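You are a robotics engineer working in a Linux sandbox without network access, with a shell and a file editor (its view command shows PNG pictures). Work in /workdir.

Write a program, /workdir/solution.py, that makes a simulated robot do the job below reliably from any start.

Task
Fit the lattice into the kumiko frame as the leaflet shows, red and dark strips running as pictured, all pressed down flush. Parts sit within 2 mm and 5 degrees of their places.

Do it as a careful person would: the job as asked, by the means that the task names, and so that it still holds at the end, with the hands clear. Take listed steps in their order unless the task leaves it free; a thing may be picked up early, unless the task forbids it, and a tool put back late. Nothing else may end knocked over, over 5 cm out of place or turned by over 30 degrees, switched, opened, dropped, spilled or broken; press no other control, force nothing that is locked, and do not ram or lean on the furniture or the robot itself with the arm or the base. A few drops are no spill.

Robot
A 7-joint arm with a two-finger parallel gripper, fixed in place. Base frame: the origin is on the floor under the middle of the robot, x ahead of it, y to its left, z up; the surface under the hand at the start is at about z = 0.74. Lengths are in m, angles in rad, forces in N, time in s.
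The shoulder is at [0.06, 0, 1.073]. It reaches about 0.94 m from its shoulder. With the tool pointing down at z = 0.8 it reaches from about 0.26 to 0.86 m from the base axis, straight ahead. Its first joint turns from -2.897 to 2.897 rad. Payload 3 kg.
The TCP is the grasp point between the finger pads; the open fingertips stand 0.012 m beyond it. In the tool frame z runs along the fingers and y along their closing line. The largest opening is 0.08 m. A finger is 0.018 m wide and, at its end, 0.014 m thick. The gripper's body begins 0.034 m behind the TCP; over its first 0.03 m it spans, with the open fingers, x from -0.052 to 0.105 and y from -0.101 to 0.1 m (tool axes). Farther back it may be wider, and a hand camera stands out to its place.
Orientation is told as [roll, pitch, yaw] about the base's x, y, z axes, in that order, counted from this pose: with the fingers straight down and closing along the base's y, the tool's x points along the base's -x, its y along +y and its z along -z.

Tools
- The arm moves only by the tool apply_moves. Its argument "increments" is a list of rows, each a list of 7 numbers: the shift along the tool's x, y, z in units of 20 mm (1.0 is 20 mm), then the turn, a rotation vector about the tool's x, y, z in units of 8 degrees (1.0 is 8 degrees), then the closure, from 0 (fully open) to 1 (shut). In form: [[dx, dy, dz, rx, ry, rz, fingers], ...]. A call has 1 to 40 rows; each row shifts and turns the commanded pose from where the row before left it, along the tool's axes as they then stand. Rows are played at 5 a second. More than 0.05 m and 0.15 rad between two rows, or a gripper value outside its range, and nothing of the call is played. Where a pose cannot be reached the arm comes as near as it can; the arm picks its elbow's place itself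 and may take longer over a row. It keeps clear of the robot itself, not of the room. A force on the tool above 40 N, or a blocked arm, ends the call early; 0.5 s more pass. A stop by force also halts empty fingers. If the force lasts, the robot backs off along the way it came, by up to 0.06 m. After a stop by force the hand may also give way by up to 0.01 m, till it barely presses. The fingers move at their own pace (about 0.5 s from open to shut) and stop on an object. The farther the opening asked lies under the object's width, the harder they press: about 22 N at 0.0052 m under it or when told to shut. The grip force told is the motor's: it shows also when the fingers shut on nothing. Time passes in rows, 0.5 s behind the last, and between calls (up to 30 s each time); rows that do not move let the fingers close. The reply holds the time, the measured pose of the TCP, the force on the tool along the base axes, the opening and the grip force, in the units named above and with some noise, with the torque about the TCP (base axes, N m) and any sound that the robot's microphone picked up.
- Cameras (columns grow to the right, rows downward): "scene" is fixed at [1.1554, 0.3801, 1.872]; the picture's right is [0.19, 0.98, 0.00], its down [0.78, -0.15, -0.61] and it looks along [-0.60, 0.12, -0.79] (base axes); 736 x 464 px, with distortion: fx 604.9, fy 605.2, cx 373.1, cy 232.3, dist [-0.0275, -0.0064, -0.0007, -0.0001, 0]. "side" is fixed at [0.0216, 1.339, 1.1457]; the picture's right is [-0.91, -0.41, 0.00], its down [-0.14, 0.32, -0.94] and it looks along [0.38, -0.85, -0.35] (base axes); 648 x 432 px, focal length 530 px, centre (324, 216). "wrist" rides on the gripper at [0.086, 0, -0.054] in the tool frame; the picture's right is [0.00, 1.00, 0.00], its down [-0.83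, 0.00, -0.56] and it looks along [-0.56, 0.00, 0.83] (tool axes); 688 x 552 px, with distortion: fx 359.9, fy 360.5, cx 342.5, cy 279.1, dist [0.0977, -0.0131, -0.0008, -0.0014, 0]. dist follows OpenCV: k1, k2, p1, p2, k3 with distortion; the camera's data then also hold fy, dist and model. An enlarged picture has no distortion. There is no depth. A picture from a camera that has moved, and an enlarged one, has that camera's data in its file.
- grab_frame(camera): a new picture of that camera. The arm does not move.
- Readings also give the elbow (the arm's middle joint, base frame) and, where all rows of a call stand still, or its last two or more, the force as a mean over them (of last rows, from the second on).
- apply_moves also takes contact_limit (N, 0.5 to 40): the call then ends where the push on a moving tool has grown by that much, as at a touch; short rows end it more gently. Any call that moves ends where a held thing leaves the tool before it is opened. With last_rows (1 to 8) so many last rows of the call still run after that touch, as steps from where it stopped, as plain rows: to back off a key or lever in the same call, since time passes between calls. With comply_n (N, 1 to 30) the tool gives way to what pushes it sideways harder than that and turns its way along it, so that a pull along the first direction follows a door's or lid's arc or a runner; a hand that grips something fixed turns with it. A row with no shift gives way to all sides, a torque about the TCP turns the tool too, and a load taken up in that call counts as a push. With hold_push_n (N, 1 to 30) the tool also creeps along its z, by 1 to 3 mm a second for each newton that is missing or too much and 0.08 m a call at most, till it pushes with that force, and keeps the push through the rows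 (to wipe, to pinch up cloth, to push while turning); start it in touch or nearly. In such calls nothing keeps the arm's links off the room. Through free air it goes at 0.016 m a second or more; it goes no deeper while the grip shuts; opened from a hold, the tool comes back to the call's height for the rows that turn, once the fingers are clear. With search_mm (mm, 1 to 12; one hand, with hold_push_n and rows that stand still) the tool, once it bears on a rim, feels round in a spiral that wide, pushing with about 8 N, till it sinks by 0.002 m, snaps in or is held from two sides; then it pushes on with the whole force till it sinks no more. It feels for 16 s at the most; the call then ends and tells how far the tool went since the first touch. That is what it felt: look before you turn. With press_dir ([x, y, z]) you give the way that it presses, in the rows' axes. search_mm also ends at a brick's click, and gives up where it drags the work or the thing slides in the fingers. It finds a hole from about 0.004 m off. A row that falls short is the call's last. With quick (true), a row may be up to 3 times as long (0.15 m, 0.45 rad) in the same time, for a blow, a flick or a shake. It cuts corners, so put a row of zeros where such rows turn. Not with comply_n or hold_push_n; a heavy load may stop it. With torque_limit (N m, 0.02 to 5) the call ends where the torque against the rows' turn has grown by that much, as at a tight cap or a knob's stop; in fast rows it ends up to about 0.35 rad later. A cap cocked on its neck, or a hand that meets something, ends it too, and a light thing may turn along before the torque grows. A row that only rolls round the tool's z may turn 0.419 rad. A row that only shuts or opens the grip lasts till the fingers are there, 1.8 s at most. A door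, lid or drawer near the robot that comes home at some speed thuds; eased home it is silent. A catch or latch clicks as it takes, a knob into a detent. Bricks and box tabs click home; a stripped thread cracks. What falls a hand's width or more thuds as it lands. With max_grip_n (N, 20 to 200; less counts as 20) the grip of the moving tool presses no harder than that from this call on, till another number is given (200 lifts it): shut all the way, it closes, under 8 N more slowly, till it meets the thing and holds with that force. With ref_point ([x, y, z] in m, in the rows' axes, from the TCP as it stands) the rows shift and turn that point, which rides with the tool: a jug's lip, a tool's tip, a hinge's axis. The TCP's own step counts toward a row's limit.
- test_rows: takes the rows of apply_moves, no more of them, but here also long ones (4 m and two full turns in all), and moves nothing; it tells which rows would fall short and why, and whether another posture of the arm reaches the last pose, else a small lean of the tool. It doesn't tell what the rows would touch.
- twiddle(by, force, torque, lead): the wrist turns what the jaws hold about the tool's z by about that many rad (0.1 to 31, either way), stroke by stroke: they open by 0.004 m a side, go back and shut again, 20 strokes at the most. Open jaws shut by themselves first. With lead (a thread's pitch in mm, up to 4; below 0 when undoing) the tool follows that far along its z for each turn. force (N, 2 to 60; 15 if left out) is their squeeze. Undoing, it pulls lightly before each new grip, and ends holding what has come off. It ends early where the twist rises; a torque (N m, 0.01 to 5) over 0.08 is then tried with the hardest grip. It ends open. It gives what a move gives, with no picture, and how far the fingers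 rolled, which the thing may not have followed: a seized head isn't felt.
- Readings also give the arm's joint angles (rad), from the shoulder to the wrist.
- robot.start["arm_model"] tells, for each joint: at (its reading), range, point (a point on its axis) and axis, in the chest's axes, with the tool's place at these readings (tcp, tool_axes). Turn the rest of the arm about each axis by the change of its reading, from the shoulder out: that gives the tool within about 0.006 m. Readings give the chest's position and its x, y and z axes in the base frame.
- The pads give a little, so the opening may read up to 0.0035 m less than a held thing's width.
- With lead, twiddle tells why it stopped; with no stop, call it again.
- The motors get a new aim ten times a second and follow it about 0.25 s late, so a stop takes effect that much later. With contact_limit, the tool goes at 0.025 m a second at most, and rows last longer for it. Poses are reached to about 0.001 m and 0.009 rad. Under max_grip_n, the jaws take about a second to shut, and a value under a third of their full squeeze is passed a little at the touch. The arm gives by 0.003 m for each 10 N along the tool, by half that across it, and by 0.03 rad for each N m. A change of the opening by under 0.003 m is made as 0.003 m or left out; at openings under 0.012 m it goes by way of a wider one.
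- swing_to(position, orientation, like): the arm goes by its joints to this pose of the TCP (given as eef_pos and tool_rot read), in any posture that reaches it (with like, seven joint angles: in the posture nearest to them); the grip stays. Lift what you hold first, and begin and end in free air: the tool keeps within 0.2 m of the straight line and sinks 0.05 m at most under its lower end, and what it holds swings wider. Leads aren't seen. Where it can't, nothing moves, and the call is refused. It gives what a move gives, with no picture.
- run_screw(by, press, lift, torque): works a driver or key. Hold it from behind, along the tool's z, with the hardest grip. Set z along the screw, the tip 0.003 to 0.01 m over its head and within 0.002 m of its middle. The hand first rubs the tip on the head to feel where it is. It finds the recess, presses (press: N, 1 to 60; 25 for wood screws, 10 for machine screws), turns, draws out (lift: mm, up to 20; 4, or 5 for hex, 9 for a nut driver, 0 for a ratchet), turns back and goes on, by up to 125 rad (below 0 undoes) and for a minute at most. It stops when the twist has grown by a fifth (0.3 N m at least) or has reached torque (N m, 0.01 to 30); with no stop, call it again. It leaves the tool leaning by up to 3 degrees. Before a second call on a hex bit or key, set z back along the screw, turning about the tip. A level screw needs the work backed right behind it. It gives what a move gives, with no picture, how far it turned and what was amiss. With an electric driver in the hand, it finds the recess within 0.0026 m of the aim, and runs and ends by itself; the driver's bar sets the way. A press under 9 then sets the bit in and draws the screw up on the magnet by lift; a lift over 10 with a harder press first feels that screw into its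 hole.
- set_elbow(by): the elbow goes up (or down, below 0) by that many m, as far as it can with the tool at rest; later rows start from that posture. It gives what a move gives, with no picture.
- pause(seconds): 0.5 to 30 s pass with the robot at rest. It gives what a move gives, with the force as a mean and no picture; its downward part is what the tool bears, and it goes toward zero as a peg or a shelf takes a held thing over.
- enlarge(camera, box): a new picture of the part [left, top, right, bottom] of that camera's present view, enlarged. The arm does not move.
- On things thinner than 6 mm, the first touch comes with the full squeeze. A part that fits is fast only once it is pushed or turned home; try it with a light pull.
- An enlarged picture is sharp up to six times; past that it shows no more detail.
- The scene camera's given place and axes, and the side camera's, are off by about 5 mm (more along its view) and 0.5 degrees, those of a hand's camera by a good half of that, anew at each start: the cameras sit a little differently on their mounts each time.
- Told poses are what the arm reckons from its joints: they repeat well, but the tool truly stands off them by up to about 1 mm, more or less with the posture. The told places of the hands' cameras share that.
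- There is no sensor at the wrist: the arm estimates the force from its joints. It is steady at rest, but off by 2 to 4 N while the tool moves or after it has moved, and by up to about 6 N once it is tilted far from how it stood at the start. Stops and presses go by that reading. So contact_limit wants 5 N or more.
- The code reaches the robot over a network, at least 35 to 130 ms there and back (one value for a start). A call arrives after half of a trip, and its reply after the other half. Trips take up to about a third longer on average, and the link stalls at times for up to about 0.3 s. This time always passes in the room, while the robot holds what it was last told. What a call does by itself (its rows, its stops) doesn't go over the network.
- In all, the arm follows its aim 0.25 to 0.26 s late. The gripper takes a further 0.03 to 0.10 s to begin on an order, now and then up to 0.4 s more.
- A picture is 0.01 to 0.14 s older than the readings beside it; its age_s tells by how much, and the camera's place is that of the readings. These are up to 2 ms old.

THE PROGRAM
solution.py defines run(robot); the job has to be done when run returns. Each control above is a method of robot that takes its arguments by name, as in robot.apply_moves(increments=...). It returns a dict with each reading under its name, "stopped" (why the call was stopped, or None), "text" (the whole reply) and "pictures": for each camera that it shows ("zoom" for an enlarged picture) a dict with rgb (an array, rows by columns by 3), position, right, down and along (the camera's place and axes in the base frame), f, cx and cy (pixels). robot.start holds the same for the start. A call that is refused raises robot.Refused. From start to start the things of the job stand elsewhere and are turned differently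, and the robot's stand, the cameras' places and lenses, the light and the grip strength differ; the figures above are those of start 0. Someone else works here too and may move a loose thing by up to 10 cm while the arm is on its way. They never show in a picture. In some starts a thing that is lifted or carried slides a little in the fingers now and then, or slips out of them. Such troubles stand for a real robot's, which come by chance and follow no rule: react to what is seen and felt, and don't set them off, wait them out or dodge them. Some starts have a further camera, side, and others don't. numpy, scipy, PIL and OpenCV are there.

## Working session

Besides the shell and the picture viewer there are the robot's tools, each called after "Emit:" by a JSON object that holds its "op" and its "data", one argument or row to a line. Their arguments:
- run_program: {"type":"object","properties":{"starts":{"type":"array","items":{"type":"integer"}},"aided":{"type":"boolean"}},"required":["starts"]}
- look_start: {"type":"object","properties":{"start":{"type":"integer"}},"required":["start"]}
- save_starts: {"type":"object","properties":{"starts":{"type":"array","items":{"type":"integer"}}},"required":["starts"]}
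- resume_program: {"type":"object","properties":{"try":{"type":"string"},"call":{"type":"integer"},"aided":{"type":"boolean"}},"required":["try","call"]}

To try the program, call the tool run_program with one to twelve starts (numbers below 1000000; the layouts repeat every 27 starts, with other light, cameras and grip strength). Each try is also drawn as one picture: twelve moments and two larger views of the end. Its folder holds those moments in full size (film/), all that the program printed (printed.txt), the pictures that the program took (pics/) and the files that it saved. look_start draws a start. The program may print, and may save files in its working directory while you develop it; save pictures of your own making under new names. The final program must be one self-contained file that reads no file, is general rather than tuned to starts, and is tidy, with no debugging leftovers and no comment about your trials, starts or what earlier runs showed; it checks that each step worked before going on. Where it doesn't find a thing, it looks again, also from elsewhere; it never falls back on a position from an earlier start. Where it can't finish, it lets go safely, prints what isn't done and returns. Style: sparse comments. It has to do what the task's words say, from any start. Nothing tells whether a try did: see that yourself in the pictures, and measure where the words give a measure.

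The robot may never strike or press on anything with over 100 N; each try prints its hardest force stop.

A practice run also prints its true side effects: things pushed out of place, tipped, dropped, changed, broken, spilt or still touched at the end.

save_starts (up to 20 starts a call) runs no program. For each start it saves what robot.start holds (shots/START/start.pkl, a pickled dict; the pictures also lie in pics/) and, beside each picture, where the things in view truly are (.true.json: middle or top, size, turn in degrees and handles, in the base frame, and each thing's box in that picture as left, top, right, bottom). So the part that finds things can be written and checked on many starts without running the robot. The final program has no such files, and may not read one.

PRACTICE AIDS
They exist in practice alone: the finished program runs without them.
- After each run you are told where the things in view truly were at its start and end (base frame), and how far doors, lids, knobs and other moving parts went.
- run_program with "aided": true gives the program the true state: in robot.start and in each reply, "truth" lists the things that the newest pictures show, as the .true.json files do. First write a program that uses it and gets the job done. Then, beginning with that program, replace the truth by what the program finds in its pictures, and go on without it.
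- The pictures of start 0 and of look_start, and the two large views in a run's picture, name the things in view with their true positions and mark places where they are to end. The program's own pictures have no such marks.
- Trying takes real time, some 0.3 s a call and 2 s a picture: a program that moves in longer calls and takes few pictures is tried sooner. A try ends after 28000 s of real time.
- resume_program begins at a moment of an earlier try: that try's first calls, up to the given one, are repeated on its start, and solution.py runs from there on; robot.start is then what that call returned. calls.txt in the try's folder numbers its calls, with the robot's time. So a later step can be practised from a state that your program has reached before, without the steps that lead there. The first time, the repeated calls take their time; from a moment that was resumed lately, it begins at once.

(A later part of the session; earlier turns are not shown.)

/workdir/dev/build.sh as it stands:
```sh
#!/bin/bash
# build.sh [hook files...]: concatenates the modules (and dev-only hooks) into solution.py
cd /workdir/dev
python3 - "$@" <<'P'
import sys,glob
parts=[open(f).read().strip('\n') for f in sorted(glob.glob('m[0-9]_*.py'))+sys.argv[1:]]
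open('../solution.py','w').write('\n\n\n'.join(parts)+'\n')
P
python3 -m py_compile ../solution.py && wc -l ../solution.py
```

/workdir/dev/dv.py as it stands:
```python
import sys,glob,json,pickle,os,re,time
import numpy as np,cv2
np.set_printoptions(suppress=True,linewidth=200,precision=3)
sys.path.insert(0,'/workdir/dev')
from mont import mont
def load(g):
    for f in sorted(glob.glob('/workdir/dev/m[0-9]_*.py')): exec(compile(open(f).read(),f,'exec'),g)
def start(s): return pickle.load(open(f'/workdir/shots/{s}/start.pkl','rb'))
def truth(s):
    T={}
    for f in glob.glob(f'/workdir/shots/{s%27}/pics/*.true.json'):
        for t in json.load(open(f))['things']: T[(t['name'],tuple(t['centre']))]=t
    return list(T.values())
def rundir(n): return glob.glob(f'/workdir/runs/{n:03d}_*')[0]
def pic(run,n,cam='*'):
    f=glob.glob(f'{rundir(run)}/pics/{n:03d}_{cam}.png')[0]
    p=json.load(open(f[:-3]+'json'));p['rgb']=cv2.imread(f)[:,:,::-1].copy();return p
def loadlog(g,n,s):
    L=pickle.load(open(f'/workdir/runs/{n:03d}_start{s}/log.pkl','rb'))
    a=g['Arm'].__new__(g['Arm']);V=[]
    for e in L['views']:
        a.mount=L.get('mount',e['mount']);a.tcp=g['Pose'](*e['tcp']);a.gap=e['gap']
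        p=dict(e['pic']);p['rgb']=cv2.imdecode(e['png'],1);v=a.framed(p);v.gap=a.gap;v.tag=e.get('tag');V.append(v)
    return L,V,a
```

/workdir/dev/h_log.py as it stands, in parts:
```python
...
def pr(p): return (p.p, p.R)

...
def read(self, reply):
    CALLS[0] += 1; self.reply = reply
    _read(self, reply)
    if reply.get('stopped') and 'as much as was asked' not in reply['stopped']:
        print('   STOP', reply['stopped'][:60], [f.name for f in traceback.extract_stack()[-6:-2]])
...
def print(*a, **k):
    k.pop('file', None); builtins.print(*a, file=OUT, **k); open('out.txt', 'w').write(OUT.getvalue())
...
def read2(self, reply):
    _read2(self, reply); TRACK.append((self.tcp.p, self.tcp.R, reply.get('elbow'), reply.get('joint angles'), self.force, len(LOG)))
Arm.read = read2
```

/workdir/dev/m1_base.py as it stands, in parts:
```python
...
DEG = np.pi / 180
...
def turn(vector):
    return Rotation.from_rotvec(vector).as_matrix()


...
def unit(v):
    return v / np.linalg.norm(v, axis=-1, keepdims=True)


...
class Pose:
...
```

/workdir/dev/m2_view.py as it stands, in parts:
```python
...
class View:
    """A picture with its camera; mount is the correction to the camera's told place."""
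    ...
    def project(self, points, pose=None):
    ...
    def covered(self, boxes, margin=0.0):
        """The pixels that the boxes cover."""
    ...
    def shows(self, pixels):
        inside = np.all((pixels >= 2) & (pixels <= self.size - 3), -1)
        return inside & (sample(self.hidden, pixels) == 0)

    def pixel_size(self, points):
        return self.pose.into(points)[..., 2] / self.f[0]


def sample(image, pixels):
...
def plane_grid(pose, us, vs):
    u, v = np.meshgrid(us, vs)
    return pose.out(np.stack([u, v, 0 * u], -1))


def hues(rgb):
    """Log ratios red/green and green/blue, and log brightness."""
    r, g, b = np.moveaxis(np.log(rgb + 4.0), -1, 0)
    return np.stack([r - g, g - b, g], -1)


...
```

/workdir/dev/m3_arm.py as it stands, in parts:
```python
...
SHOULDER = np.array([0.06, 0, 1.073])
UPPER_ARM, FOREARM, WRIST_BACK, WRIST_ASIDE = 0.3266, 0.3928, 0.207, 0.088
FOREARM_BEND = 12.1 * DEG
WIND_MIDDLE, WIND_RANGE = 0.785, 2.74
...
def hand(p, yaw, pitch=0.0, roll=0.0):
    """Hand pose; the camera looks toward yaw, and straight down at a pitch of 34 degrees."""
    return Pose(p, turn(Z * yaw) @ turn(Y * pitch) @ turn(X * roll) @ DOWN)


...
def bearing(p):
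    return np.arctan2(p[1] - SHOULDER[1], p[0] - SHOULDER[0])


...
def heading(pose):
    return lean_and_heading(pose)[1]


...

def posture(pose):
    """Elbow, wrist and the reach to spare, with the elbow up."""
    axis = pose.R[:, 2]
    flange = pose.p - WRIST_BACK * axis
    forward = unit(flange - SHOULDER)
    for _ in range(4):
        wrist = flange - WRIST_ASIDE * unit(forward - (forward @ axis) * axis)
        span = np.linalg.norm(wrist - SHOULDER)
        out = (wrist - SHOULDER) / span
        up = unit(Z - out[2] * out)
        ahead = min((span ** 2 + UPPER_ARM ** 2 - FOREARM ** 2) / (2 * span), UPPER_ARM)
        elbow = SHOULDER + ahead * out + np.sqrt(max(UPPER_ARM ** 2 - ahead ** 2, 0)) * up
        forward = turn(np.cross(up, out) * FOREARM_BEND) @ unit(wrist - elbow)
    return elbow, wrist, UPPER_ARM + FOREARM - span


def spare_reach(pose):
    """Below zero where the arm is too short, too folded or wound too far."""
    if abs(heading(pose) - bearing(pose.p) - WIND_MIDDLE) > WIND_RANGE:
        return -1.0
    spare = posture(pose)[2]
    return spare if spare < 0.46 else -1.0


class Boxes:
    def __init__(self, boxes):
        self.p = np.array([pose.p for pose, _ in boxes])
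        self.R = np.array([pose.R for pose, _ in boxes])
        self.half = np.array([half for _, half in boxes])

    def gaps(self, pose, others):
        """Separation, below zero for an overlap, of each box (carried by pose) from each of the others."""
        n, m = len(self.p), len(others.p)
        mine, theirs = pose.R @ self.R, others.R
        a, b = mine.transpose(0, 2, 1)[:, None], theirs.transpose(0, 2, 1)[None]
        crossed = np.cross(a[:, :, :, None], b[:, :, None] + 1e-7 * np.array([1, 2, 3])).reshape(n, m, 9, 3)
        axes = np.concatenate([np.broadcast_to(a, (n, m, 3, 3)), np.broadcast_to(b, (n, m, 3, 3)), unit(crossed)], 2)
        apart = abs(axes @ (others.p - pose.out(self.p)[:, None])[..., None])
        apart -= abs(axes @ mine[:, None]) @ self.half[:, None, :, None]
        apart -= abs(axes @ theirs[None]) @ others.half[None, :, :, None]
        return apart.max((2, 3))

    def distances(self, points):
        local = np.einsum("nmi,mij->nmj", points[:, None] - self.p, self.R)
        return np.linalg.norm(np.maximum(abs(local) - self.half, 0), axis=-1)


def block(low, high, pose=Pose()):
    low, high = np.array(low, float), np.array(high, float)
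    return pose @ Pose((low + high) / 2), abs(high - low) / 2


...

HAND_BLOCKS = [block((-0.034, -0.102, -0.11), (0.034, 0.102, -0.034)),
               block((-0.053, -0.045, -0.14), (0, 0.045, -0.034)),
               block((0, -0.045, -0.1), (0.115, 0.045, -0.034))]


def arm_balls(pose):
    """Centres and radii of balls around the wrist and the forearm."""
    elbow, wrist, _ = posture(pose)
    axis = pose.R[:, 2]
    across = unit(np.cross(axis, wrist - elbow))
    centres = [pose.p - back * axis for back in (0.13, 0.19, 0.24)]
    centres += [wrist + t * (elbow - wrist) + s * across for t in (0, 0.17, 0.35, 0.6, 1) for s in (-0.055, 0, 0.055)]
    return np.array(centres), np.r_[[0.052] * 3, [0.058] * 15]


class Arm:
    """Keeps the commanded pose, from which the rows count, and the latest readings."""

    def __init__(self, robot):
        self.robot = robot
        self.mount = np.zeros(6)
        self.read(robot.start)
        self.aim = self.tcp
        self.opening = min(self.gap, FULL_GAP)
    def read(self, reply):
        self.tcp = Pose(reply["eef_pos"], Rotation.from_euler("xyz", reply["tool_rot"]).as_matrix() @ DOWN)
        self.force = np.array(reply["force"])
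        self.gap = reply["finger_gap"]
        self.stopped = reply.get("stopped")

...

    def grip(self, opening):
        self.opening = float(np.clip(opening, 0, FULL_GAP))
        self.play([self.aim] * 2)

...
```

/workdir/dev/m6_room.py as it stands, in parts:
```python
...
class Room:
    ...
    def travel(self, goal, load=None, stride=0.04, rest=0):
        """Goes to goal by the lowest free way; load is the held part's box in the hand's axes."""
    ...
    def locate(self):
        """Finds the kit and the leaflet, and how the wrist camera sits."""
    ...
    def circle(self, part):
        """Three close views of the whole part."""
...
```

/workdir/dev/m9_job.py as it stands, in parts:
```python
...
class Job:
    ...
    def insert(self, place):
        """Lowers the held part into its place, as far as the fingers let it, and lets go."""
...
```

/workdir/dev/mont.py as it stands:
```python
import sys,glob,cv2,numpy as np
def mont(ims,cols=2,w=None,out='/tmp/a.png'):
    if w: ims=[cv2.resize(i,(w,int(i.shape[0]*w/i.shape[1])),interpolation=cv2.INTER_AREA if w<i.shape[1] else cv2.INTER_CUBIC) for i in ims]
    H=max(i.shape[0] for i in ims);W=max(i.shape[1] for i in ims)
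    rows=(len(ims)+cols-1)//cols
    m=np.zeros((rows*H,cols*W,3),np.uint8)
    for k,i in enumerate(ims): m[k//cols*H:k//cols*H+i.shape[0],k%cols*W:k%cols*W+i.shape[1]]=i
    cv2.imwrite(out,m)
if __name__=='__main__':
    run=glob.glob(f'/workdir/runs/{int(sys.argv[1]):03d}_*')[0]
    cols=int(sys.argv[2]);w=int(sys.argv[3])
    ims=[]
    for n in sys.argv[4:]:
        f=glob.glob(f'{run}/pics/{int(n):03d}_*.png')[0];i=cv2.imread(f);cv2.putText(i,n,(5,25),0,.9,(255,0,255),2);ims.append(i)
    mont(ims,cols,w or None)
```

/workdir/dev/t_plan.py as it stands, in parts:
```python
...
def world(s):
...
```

```bash
cd /workdir/dev; cat > h_arm.py <<'E'
def run(robot):
    job = Job(robot); room, arm = job.room, job.arm
    out = []
    room.locate()
    b = bearing(room.kit.p)
    for wind, pitch in ((0, 0), (1.57, 0), (3.14, 0), (3.14, 30)):
        room.travel(hand(room.kit.out([0, -.03, .06]), b + wind, pitch * DEG), rest=2)
        e0 = np.array(arm.reply['elbow']); arm.read(robot.set_elbow(by=0.3))
        print(wind, pitch, np.round((e0 - posture(arm.tcp)[0]) * 1e3), np.round((arm.reply['elbow'] - posture(arm.tcp)[0]) * 1e3), arm.reply['joint angles'], np.round((arm.tcp.p - arm.aim.p) * 1e3, 1), arm.reply['clock'], arm.stopped)
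        for cam in ('side', 'scene'):
            if cam in robot.start['pictures']:
                out.append((pr(arm.tcp), arm.reply['joint angles'], cam, robot.grab_frame(camera=cam)['pictures'][cam]))
    pickle.dump((out, robot.start['arm_model']), open('arm.pkl', 'wb'))
E
./build.sh h_log.py h_arm.py; ls ../shots/*/pics/000_side.png | cut -d/ -f3 | sort -n | tr '\n' ' '
```

```text
1697 ../solution.py
0 1 2 3 4 5 6 7 8 9 10 11 12 13 14 15 16 17 18 19 20 21 22 23 24 25 26 
```

Emit:
{"op": "run_program", "data": {
  "starts": [0],
  "aided": true
}}

```text
start 0: the program ran to its end; ended at 44 s after 29 calls; force stops 0; side effects: none; picture: runs/020_start0/film.png
truly, at the start (base frame, m): long lattice bar middle [0.461, 0.338, 0.756], turned -45.0 degrees; short lattice bar middle [0.338, 0.792, 0.756], turned 139.0 degrees; long lattice bar middle [0.527, 0.329, 0.756], turned 133.0 degrees; short lattice bar middle [0.284, 0.67, 0.756], turned 46.0 degrees; red padauk strip middle [0.572, 0.373, 0.756], turned 46.0 degrees; dark walnut strip middle [0.12, 0.826, 0.756], turned -54.0 degrees; red padauk strip middle [0.489, 0.211, 0.747], turned 153.0 degrees; dark walnut strip middle [0.185, 0.566, 0.756], turned 152.0 degrees; red padauk strip middle [0.658, 0.311, 0.756], turned -42.0 degrees; dark walnut strip middle [0.074, 0.707, 0.756], turned -23.0 degrees; red padauk strip middle [0.668, 0.51, 0.756], turned 177.0 degrees; dark walnut strip middle [0.176, 0.675, 0.756], turned -168.0 degrees; red padauk strip middle [0.538, 0.472, 0.756], turned 106.0 degrees; dark walnut strip middle [0.119, 0.72, 0.756], turned 144.0 degrees; kumiko leaflet middle [0.186, 0.372, 0.873], turned 136.0 degrees; oak kumiko frame middle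 [0.403, 0.566, 0.758], turned 135.0 degrees
truly, at the end (base frame, m): long lattice bar middle [0.461, 0.338, 0.756], turned -45.0 degrees; short lattice bar middle [0.338, 0.792, 0.756], turned 139.0 degrees; long lattice bar middle [0.527, 0.329, 0.756], turned 133.0 degrees; short lattice bar middle [0.284, 0.67, 0.756], turned 46.0 degrees; red padauk strip middle [0.572, 0.373, 0.756], turned 46.0 degrees; dark walnut strip middle [0.12, 0.826, 0.756], turned -54.0 degrees; red padauk strip middle [0.489, 0.211, 0.747], turned 153.0 degrees; dark walnut strip middle [0.185, 0.566, 0.756], turned 152.0 degrees; red padauk strip middle [0.658, 0.311, 0.756], turned -42.0 degrees; dark walnut strip middle [0.074, 0.707, 0.756], turned -23.0 degrees; red padauk strip middle [0.668, 0.51, 0.756], turned 177.0 degrees; dark walnut strip middle [0.176, 0.675, 0.756], turned -168.0 degrees; red padauk strip middle [0.538, 0.472, 0.756], turned 106.0 degrees; dark walnut strip middle [0.119, 0.72, 0.756], turned 144.0 degrees; oak kumiko frame middle [0.403, 0.566, 0.758], turned 135.0 degrees; kumiko kit board middle [0.396, 0.559, 0.748], turned 135.0 degrees
```

```bash
cd /workdir/dev; cat ../runs/020*/out.txt | cut -c1-200; rm -f /tmp/a.png; cat > t_arm.py <<'E'
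from dv import *
load(globals())
out,model=pickle.load(open('/workdir/runs/020_start0/arm.pkl','rb'));ims=[]
for tcp,q,cam,p in out:
    if cam!='side': continue
    t=Pose(*tcp);v=View(p);S=3;im=cv2.resize(v.rgb[:,:,::-1],None,fx=S,fy=S,interpolation=cv2.INTER_CUBIC)
    m=v.covered([(t@a,h) for a,h in HAND_BLOCKS]).astype(np.uint8)
    for c,r in zip(*arm_balls(t)): cv2.circle(m,tuple(np.round(v.project(c)).astype(int)),int(round(r/v.pixel_size(c))),1,-1)
    m=cv2.resize(m,None,fx=S,fy=S,interpolation=cv2.INTER_NEAREST);cv2.drawContours(im,cv2.findContours(m,cv2.RETR_EXTERNAL,cv2.CHAIN_APPROX_NONE)[0],-1,(255,0,255),1)
    c=(v.project(t.p+Z*.17)*S).astype(int);im=cv2.copyMakeBorder(im,400,400,400,400,0);ims.append(im[c[1]+400-380:c[1]+400+340,c[0]+400-230:c[0]+400+400])
mont(ims,4,390)
E
python3 t_arm.py
```

```text
0 0 [-4.  3. -1.] [-4.  3. -1.] [1.047, 0.745, -0.035, 1.618, 0.031, 0.78, -0.028] [-0.3  0.5  0.2] 31.2 None
1.57 0 [ 33. -21.  -4.] [ 33. -21.  -4.] [0.806, 0.763, 0.248, 1.614, -0.246, 0.792, -1.435] [-0.5  0.5 -0.1] 35.7 None
3.14 0 [ 69. -44. -17.] [ 24. -15.  -2.] [0.86, 0.754, 0.183, 1.618, -0.175, 0.785, -3.051] [-0.6  0.2  0.2] 40.7 None
3.14 30 [ -1. -43.  65.] [ -1. -43.  65.] [0.953, 0.682, 0.028, 1.981, -0.262, -0.044, -2.934] [-0.7 -0.3 -0.4] 43.6 None
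```

View /tmp/a.png

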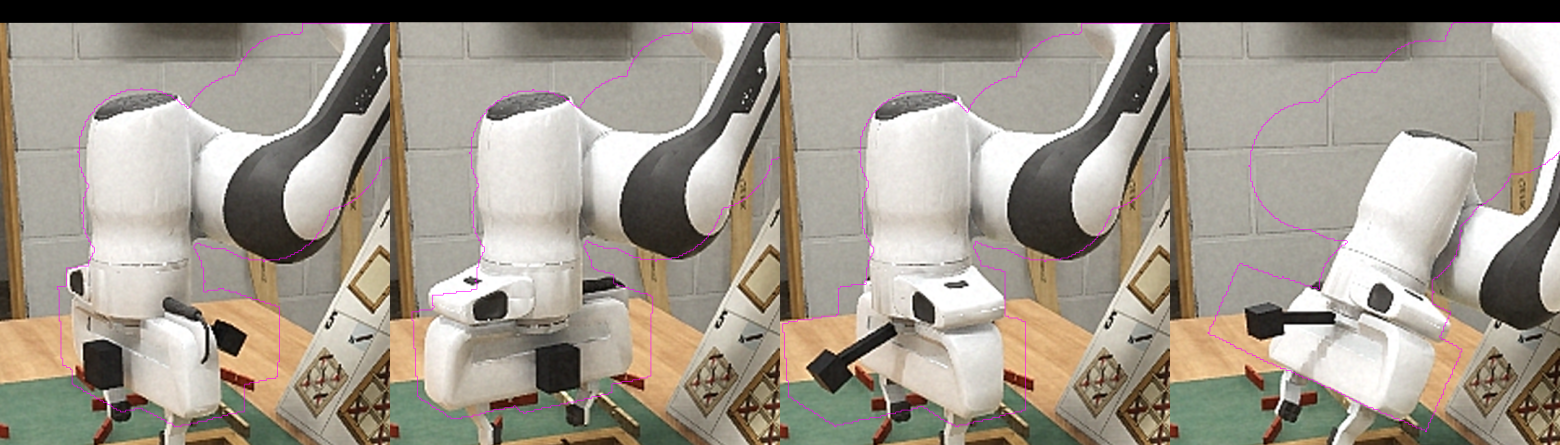

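```bash
cd /workdir/dev
python3 - <<'E'
s=open('m3_arm.py').read()
a=s.index("def posture(");b=s.index("class Boxes")
s=s[:a]+'''def posture(pose):
    """Elbow, wrist, the reach to spare and how far the wrist is bent down, all with the elbow up."""
    axis = pose.R[:, 2]
    flange = pose.p - WRIST_BACK * axis
    forward = unit((flange - SHOULDER) * (1, 1, 0))
    for _ in range(4):
        wrist = flange - WRIST_ASIDE * unit(forward - (forward @ axis) * axis)
        span = np.linalg.norm(wrist - SHOULDER)
        out = (wrist - SHOULDER) / span
        up = unit(Z - out[2] * out)
        left = np.cross(up, out)
        ahead = min((span ** 2 + UPPER_ARM ** 2 - FOREARM ** 2) / (2 * span), UPPER_ARM)
        elbow = SHOULDER + ahead * out + np.sqrt(max(UPPER_ARM ** 2 - ahead ** 2, 0)) * up
        forward = turn(left * FOREARM_BEND) @ unit(wrist - elbow)
        bend = np.cross(forward, axis) @ left
        if bend < 0.1:
            break
    return elbow, wrist, UPPER_ARM + FOREARM - span, bend


def spare_reach(pose):
    """Below zero where the arm is too short, too folded, wound too far or too straight in the wrist."""
    if abs(heading(pose) - bearing(pose.p) - WIND_MIDDLE) > WIND_RANGE:
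        return -1.0
    *_, spare, bend = posture(pose)
    return spare if spare < 0.46 and bend > 0.25 else -1.0


'''+s[b:]
a=s.index("HAND_BLOCKS =");b=s.index("class Arm:")
s=s[:a]+'''HAND_BLOCKS = [block((-0.034, -0.102, -0.11), (0.034, 0.102, -0.034)),
               block((-0.035, -0.105, -0.16), (0.035, 0, -0.11)),
               block((-0.053, -0.045, -0.14), (0, 0.045, -0.034)),
               block((0, -0.03, -0.1), (0.113, 0.03, -0.042))]


def arm_balls(pose):
    """Centres and radii of balls around the wrist and the forearm, which bulges to the left."""
    elbow, wrist, *_ = posture(pose)
    axis = pose.R[:, 2]
    left = unit(np.cross(wrist - elbow, axis))
    centres = [pose.p - back * axis for back in (0.13, 0.19, 0.24)]
    centres += [wrist + t * (elbow - wrist) + s * left for t in (0, 0.17, 0.35) for s in (0, 0.04, 0.08)]
    centres += [wrist + t * (elbow - wrist) + s * left for t in (0.6, 0.8, 1) for s in (-0.055, 0, 0.055)]
    return np.array(centres), np.r_[[0.052] * 3, [0.058] * 18]


'''+s[b:]
s=s.replace('''        self.gap = reply["finger_gap"]
''','''        self.elbow = np.array(reply["elbow"])
        self.gap = reply["finger_gap"]
''').replace('''        self.force = np.array(reply["force"])
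''','')
s=s.replace('''    def grip(self, opening):''','''    def raise_elbow(self):
        """The elbow drifts aside as the hand turns; this brings it back over the arm."""
        if np.linalg.norm(self.elbow - posture(self.tcp)[0]) > 0.045:
            self.read(self.robot.set_elbow(by=0.3))

    def grip(self, opening):''')
open('m3_arm.py','w').write(s)
s=open('h_log.py').read().replace("self.force,","np.array(reply['force']),")
open('h_log.py','w').write(s)
E
python3 - <<'E'
import sys; sys.path.insert(0,'/workdir/dev')
from t_plan import *
out,model=pickle.load(open('/workdir/runs/020_start0/arm.pkl','rb'))
for tcp,q,cam,p in out[::2]: print(q[5],round(np.arcsin(posture(Pose(*tcp))[3]),2),end='; ')
print([round(posture(hand((.06+r,0,.765),0))[3],2) for r in (.3,.4,.5,.6,.7,.8)])
rows=[]
for s in range(27):
    kit=world(s).kit;st=start(s)
    for cam in ('scene','wrist'):
        v=View(st['pictures'][cam]);r=[]
        for q in (plane_grid(Pose([0,0,-.015]),*[np.linspace(-.05,.05,5)]*2).reshape(-1,3),np.array([[a*.093,b*.05,0] for a in (-1,1) for b in (-1,0,1)]+[[b*.05,a*.089,0] for a in (-1,1) for b in (-1,0,1)]),plane_grid(Pose([0,0,-.018]),[-.3,-.25,-.2,-.15,.15,.2,.25,.3],np.linspace(-.1,.1,5)).reshape(-1,3)):
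            px=v.project(kit.out(q));r+=list(np.median(hues(sample(v.smooth,px)),0)) if v.shows(px).mean()>.7 else [np.nan]*3
        rows.append(r)
rows=np.array(rows)
for n,R in (('scene',rows[::2]),('wrist',rows[1::2])):
    print(n);print(np.nanpercentile(R,[0,10,50,90,100],axis=0).round(2))
R=rows[::2];print('oak-mat',np.percentile(R[:,3:6]-R[:,6:9],[0,10,50,90,100],axis=0).round(2).tolist());print('paper-mat',np.percentile(R[:,0:3]-R[:,6:9],[0,10,50,90,100],axis=0).round(2).tolist())
E
```

```text
0.78 0.78; 0.792 0.78; 0.785 0.78; -0.044 -0.05; [np.float64(-0.06), np.float64(0.12), np.float64(0.3), np.float64(0.47), np.float64(0.66), np.float64(0.93)]
scene
[[-0.05 -0.    5.4   0.03  0.22  4.57 -0.29  0.1   4.84]
 [-0.03  0.    5.49  0.09  0.3   5.01 -0.26  0.13  4.87]
 [ 0.    0.04  5.55  0.17  0.38  5.19 -0.22  0.17  4.96]
 [ 0.01  0.08  5.56  0.21  0.47  5.26 -0.19  0.19  5.03]
 [ 0.03  0.14  5.56  0.23  0.52  5.31 -0.17  0.25  5.08]]
wrist
[[-0.03  0.    5.31  0.14  0.23  4.85 -0.26  0.13  4.72]
 [-0.01  0.02  5.47  0.15  0.37  4.99 -0.25  0.14  4.79]
 [ 0.    0.05  5.52  0.19  0.4   5.13 -0.22  0.18  4.86]
 [ 0.02  0.09  5.56  0.22  0.44  5.22 -0.2   0.21  4.98]
 [ 0.06  0.1   5.56  0.25  0.45  5.26 -0.17  0.22  5.02]]
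oak-mat [[0.28, 0.08, -0.31], [0.32, 0.14, 0.1], [0.39, 0.24, 0.22], [0.43, 0.27, 0.28], [0.47, 0.38, 0.29]]
paper-mat [[0.18, -0.18, 0.47], [0.2, -0.17, 0.53], [0.22, -0.12, 0.58], [0.24, -0.1, 0.64], [0.26, -0.09, 0.69]]
```

```bash
cd /workdir/dev; ls; wc -l m[0-9]_*.py; cat m1_base.py m2_view.py
```

```text
build.sh
dv.py
e1.py
e2.py
e3.py
e4.py
fitframe.py
h_arm.py
h_flip.py
h_ins.py
h_log.py
h_run.py
h_survey.py
m1_base.py
m2_view.py
m3_arm.py
m4_fit.py
m5_parts.py
m6_room.py
m7_grasp.py
m8_hold.py
m9_job.py
mont.py
rep.sh
t_arm.py
t_cal.py
t_held.py
t_kit.py
t_map.py
t_parts.py
t_plan.py
t_show.py
t_why.py
x_core.py
   97 m1_base.py
  106 m2_view.py
  217 m3_arm.py
  158 m4_fit.py
  227 m5_parts.py
  213 m6_room.py
  134 m7_grasp.py
   93 m8_hold.py
  401 m9_job.py
 1646 total
"""Fits the kumiko lattice into its frame.

Kit axes: origin in the middle of the frame's top, u along the long bars, v toward the leaflet.
Part axes: x along the part, y through its thickness, z up as it sits in the finished panel.
"""
import copy
import itertools
from collections import namedtuple

import cv2
import numpy as np
from scipy.spatial.transform import Rotation

MM = 1e-3
DEG = np.pi / 180
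X, Y, Z = np.eye(3)

Kind = namedtuple("Kind", "name colour length thick point notches notch_side count")
LONG = Kind("long bar", "pale", 186 * MM, 6 * MM, 0, (-28 * MM, 28 * MM), 1, 2)
SHORT = Kind("short bar", "pale", 172 * MM, 6 * MM, 0, (-28 * MM, 28 * MM), -1, 2)
RED = Kind("red strip", "red", 70 * MM, 5 * MM, 2.5 * MM, (0,), 1, 5)
DARK = Kind("dark strip", "dark", 70 * MM, 5 * MM, 2.5 * MM, (0,), -1, 5)
KINDS = (LONG, SHORT, RED, DARK)
HEIGHT = 15 * MM
PLAY = 0.15 * MM
ROUNDING = 0.12 * MM

FRAME_HALF = np.array([105, 97]) * MM
OPENING_HALF = 81 * MM
BAR_AT = 28 * MM
MAT_HALF = np.array([400, 160]) * MM
MAT_SHIFT = 10 * MM
MAT_Z = -18 * MM
TABLE_Z = -27 * MM
LABEL = np.array([[-397, -146], [-285, -116]]) * MM
ROUGH_TOP = 0.74 - TABLE_Z
LEAFLET_HALF = 210 * MM
LEAFLET_SLOPE = 306 * MM
LEAFLET_LEAN = 30 * DEG


class Trouble(Exception):
    """A step did not work out."""


def turn(vector):
    return Rotation.from_rotvec(vector).as_matrix()


def turn_of(matrix):
    return Rotation.from_matrix(matrix).as_rotvec()


def unit(v):
    return v / np.linalg.norm(v, axis=-1, keepdims=True)


def wrap(angle):
    return (angle + np.pi) % (2 * np.pi) - np.pi


class Pose:
    def __init__(self, p=(0, 0, 0), R=None):
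        self.p = np.array(p, float)
        self.R = np.eye(3) if R is None else R

    def __matmul__(self, other):
        return Pose(self.p + self.R @ other.p, self.R @ other.R)

    def inverse(self):
        return Pose(-self.R.T @ self.p, self.R.T)

    def out(self, points):
        return np.asarray(points) @ self.R.T + self.p

    def into(self, points):
        return (np.asarray(points) - self.p) @ self.R

    def shifted(self, by):
        return Pose(self.p + by, self.R)

    def nudged(self, step):
        """Shifted by step[:3] and turned by step[3:], both in its own axes."""
        return self @ Pose(step[:3], turn(step[3:6]))

    @property
    def yaw(self):
        return np.arctan2(self.R[1, 0], self.R[0, 0])


def level(p, yaw):
    return Pose(p, turn(Z * yaw))


def distance(a, b):
    """A shift and a turn in one number, with a radian as 0.1 m."""
    return np.linalg.norm(a.p - b.p) + 0.1 * np.linalg.norm(turn_of(a.R.T @ b.R))
BOX_GRID = np.array(list(itertools.product(np.linspace(-1, 1, 7), repeat=3)))


class View:
    """A picture with its camera; mount is the correction to the camera's told place."""

    def __init__(self, picture, mount=None):
        self.rgb = np.ascontiguousarray(picture["rgb"])
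        self.size = np.array(self.rgb.shape[1::-1])
        axes = np.stack([picture["right"], picture["down"], picture["along"]], 1)
        self.told = Pose(picture["position"], Rotation.from_matrix(axes).as_matrix())
        self.pose = self.told if mount is None else self.told.nudged(mount)
        self.f = np.array([picture["f"], picture.get("fy", picture["f"])])
        self.centre = np.array([picture["cx"], picture["cy"]])
        self.dist = picture.get("dist")
        self.smooth = cv2.GaussianBlur(self.rgb.astype(np.float32), (0, 0), 0.7)
        self.hidden = np.zeros(self.rgb.shape[:2], np.uint8)
        self.white = np.percentile(hues(self.smooth[::4, ::4])[..., 2], 90)

    def project(self, points, pose=None):
        local = (pose or self.pose).into(points)
        xy = local[..., :2] / np.maximum(local[..., 2:], 1e-3)
        xy = np.clip(xy, -2, 2)
        if self.dist is not None:
            k1, k2, p1, p2, k3 = self.dist
            x, y = xy[..., 0], xy[..., 1]
            r = np.minimum(x * x + y * y, 2.5)
            gain = 1 + r * (k1 + r * (k2 + r * k3))
            xy = np.stack([x * gain + 2 * p1 * x * y + p2 * (r + 2 * x * x),
                           y * gain + p1 * (r + 2 * y * y) + 2 * p2 * x * y], -1)
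        return xy * self.f + self.centre

    def covered(self, boxes, margin=0.0):
        """The pixels that the boxes cover."""
        mask = np.zeros(self.rgb.shape[:2], np.uint8)
        for pose, half in boxes:
            points = pose.out(BOX_GRID * (half + margin))
            local = self.pose.into(points)
            ahead = local[:, 2] > 0.01
            if ahead.any():
                flat = (local[ahead, :2] / local[ahead, 2:]).astype(np.float32)
                ring = points[ahead][cv2.convexHull(flat, returnPoints=False)[:, 0]]
                ring = np.linspace(ring, np.roll(ring, -1, 0), 16, axis=1).reshape(-1, 3)
                cv2.fillPoly(mask, [np.round(self.project(ring) * 8).astype(np.int32)], 255, shift=3)
        return mask > 0

    def hide(self, boxes, margin=0.0):
        self.hidden[self.covered(boxes, margin)] = 255

    def shows(self, pixels):
        inside = np.all((pixels >= 2) & (pixels <= self.size - 3), -1)
        return inside & (sample(self.hidden, pixels) == 0)

    def pixel_size(self, points):
        return self.pose.into(points)[..., 2] / self.f[0]


def sample(image, pixels):
    shape = pixels.shape[:-1]
    count = int(np.prod(shape))
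    grid = np.zeros((count // 256 + 1, 256, 2), np.float32)
    grid.reshape(-1, 2)[:count] = pixels.reshape(-1, 2)
    values = cv2.remap(image, grid, None, cv2.INTER_LINEAR, borderMode=cv2.BORDER_REPLICATE)
    return values.reshape((-1,) + image.shape[2:])[:count].reshape(shape + image.shape[2:])


def plane_grid(pose, us, vs):
    u, v = np.meshgrid(us, vs)
    return pose.out(np.stack([u, v, 0 * u], -1))


def hues(rgb):
    """Log ratios red/green and green/blue, and log brightness."""
    r, g, b = np.moveaxis(np.log(rgb + 4.0), -1, 0)
    return np.stack([r - g, g - b, g], -1)


def find_kit(view, around, half):
    """Rough pose of the frame, known by white paper in oak on the green mat; None if not in view."""
    cell = 3 * MM
    steps = np.arange(-half, half, cell)
    grid = plane_grid(Pose([around[0], around[1], ROUGH_TOP - 8 * MM]), steps, steps)
    pixels = view.project(grid)
    seen = view.shows(pixels)
    rg, gb, light = np.moveaxis(hues(sample(view.smooth, pixels)), -1, 0)
    green = seen & (rg < -0.17) & (gb > 0)
    white = seen & (light > np.log(130)) & (rg > -0.15) & (rg + gb < 0.33)
    oak = seen & (rg > 0.05) & (rg + gb > 0.45)
    reach = np.arange(-0.41, 0.411, cell)
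    x, y = np.meshgrid(reach, reach)
    best, found = 0, None
    for yaw in np.arange(0, 180, 3) * DEG:
        u = x * np.cos(yaw) + y * np.sin(yaw)
        v = y * np.cos(yaw) - x * np.sin(yaw)
        box = lambda a, b: (abs(u) < a) & (abs(v) < b)
        zones = ((white, box(0.072, 0.072)), (oak, box(*FRAME_HALF) & ~box(0.083, 0.083)),
                 (green, box(0.15, 0.14) & ~box(0.118, 0.11)), (green, box(*MAT_HALF) & ~box(0.15, 1)))
        shares = [cv2.filter2D(mask.astype(np.float32), -1, zone.astype(np.float32) / zone.sum(),
                               borderType=cv2.BORDER_CONSTANT) for mask, zone in zones]
        score = np.prod(shares[:3], 0) * (0.3 + shares[3])
        at = np.unravel_index(score.argmax(), score.shape)
        if score[at] > best:
            best, found = score[at], level([*grid[at][:2], ROUGH_TOP], yaw)
    return found if best > 0.2 else None
```

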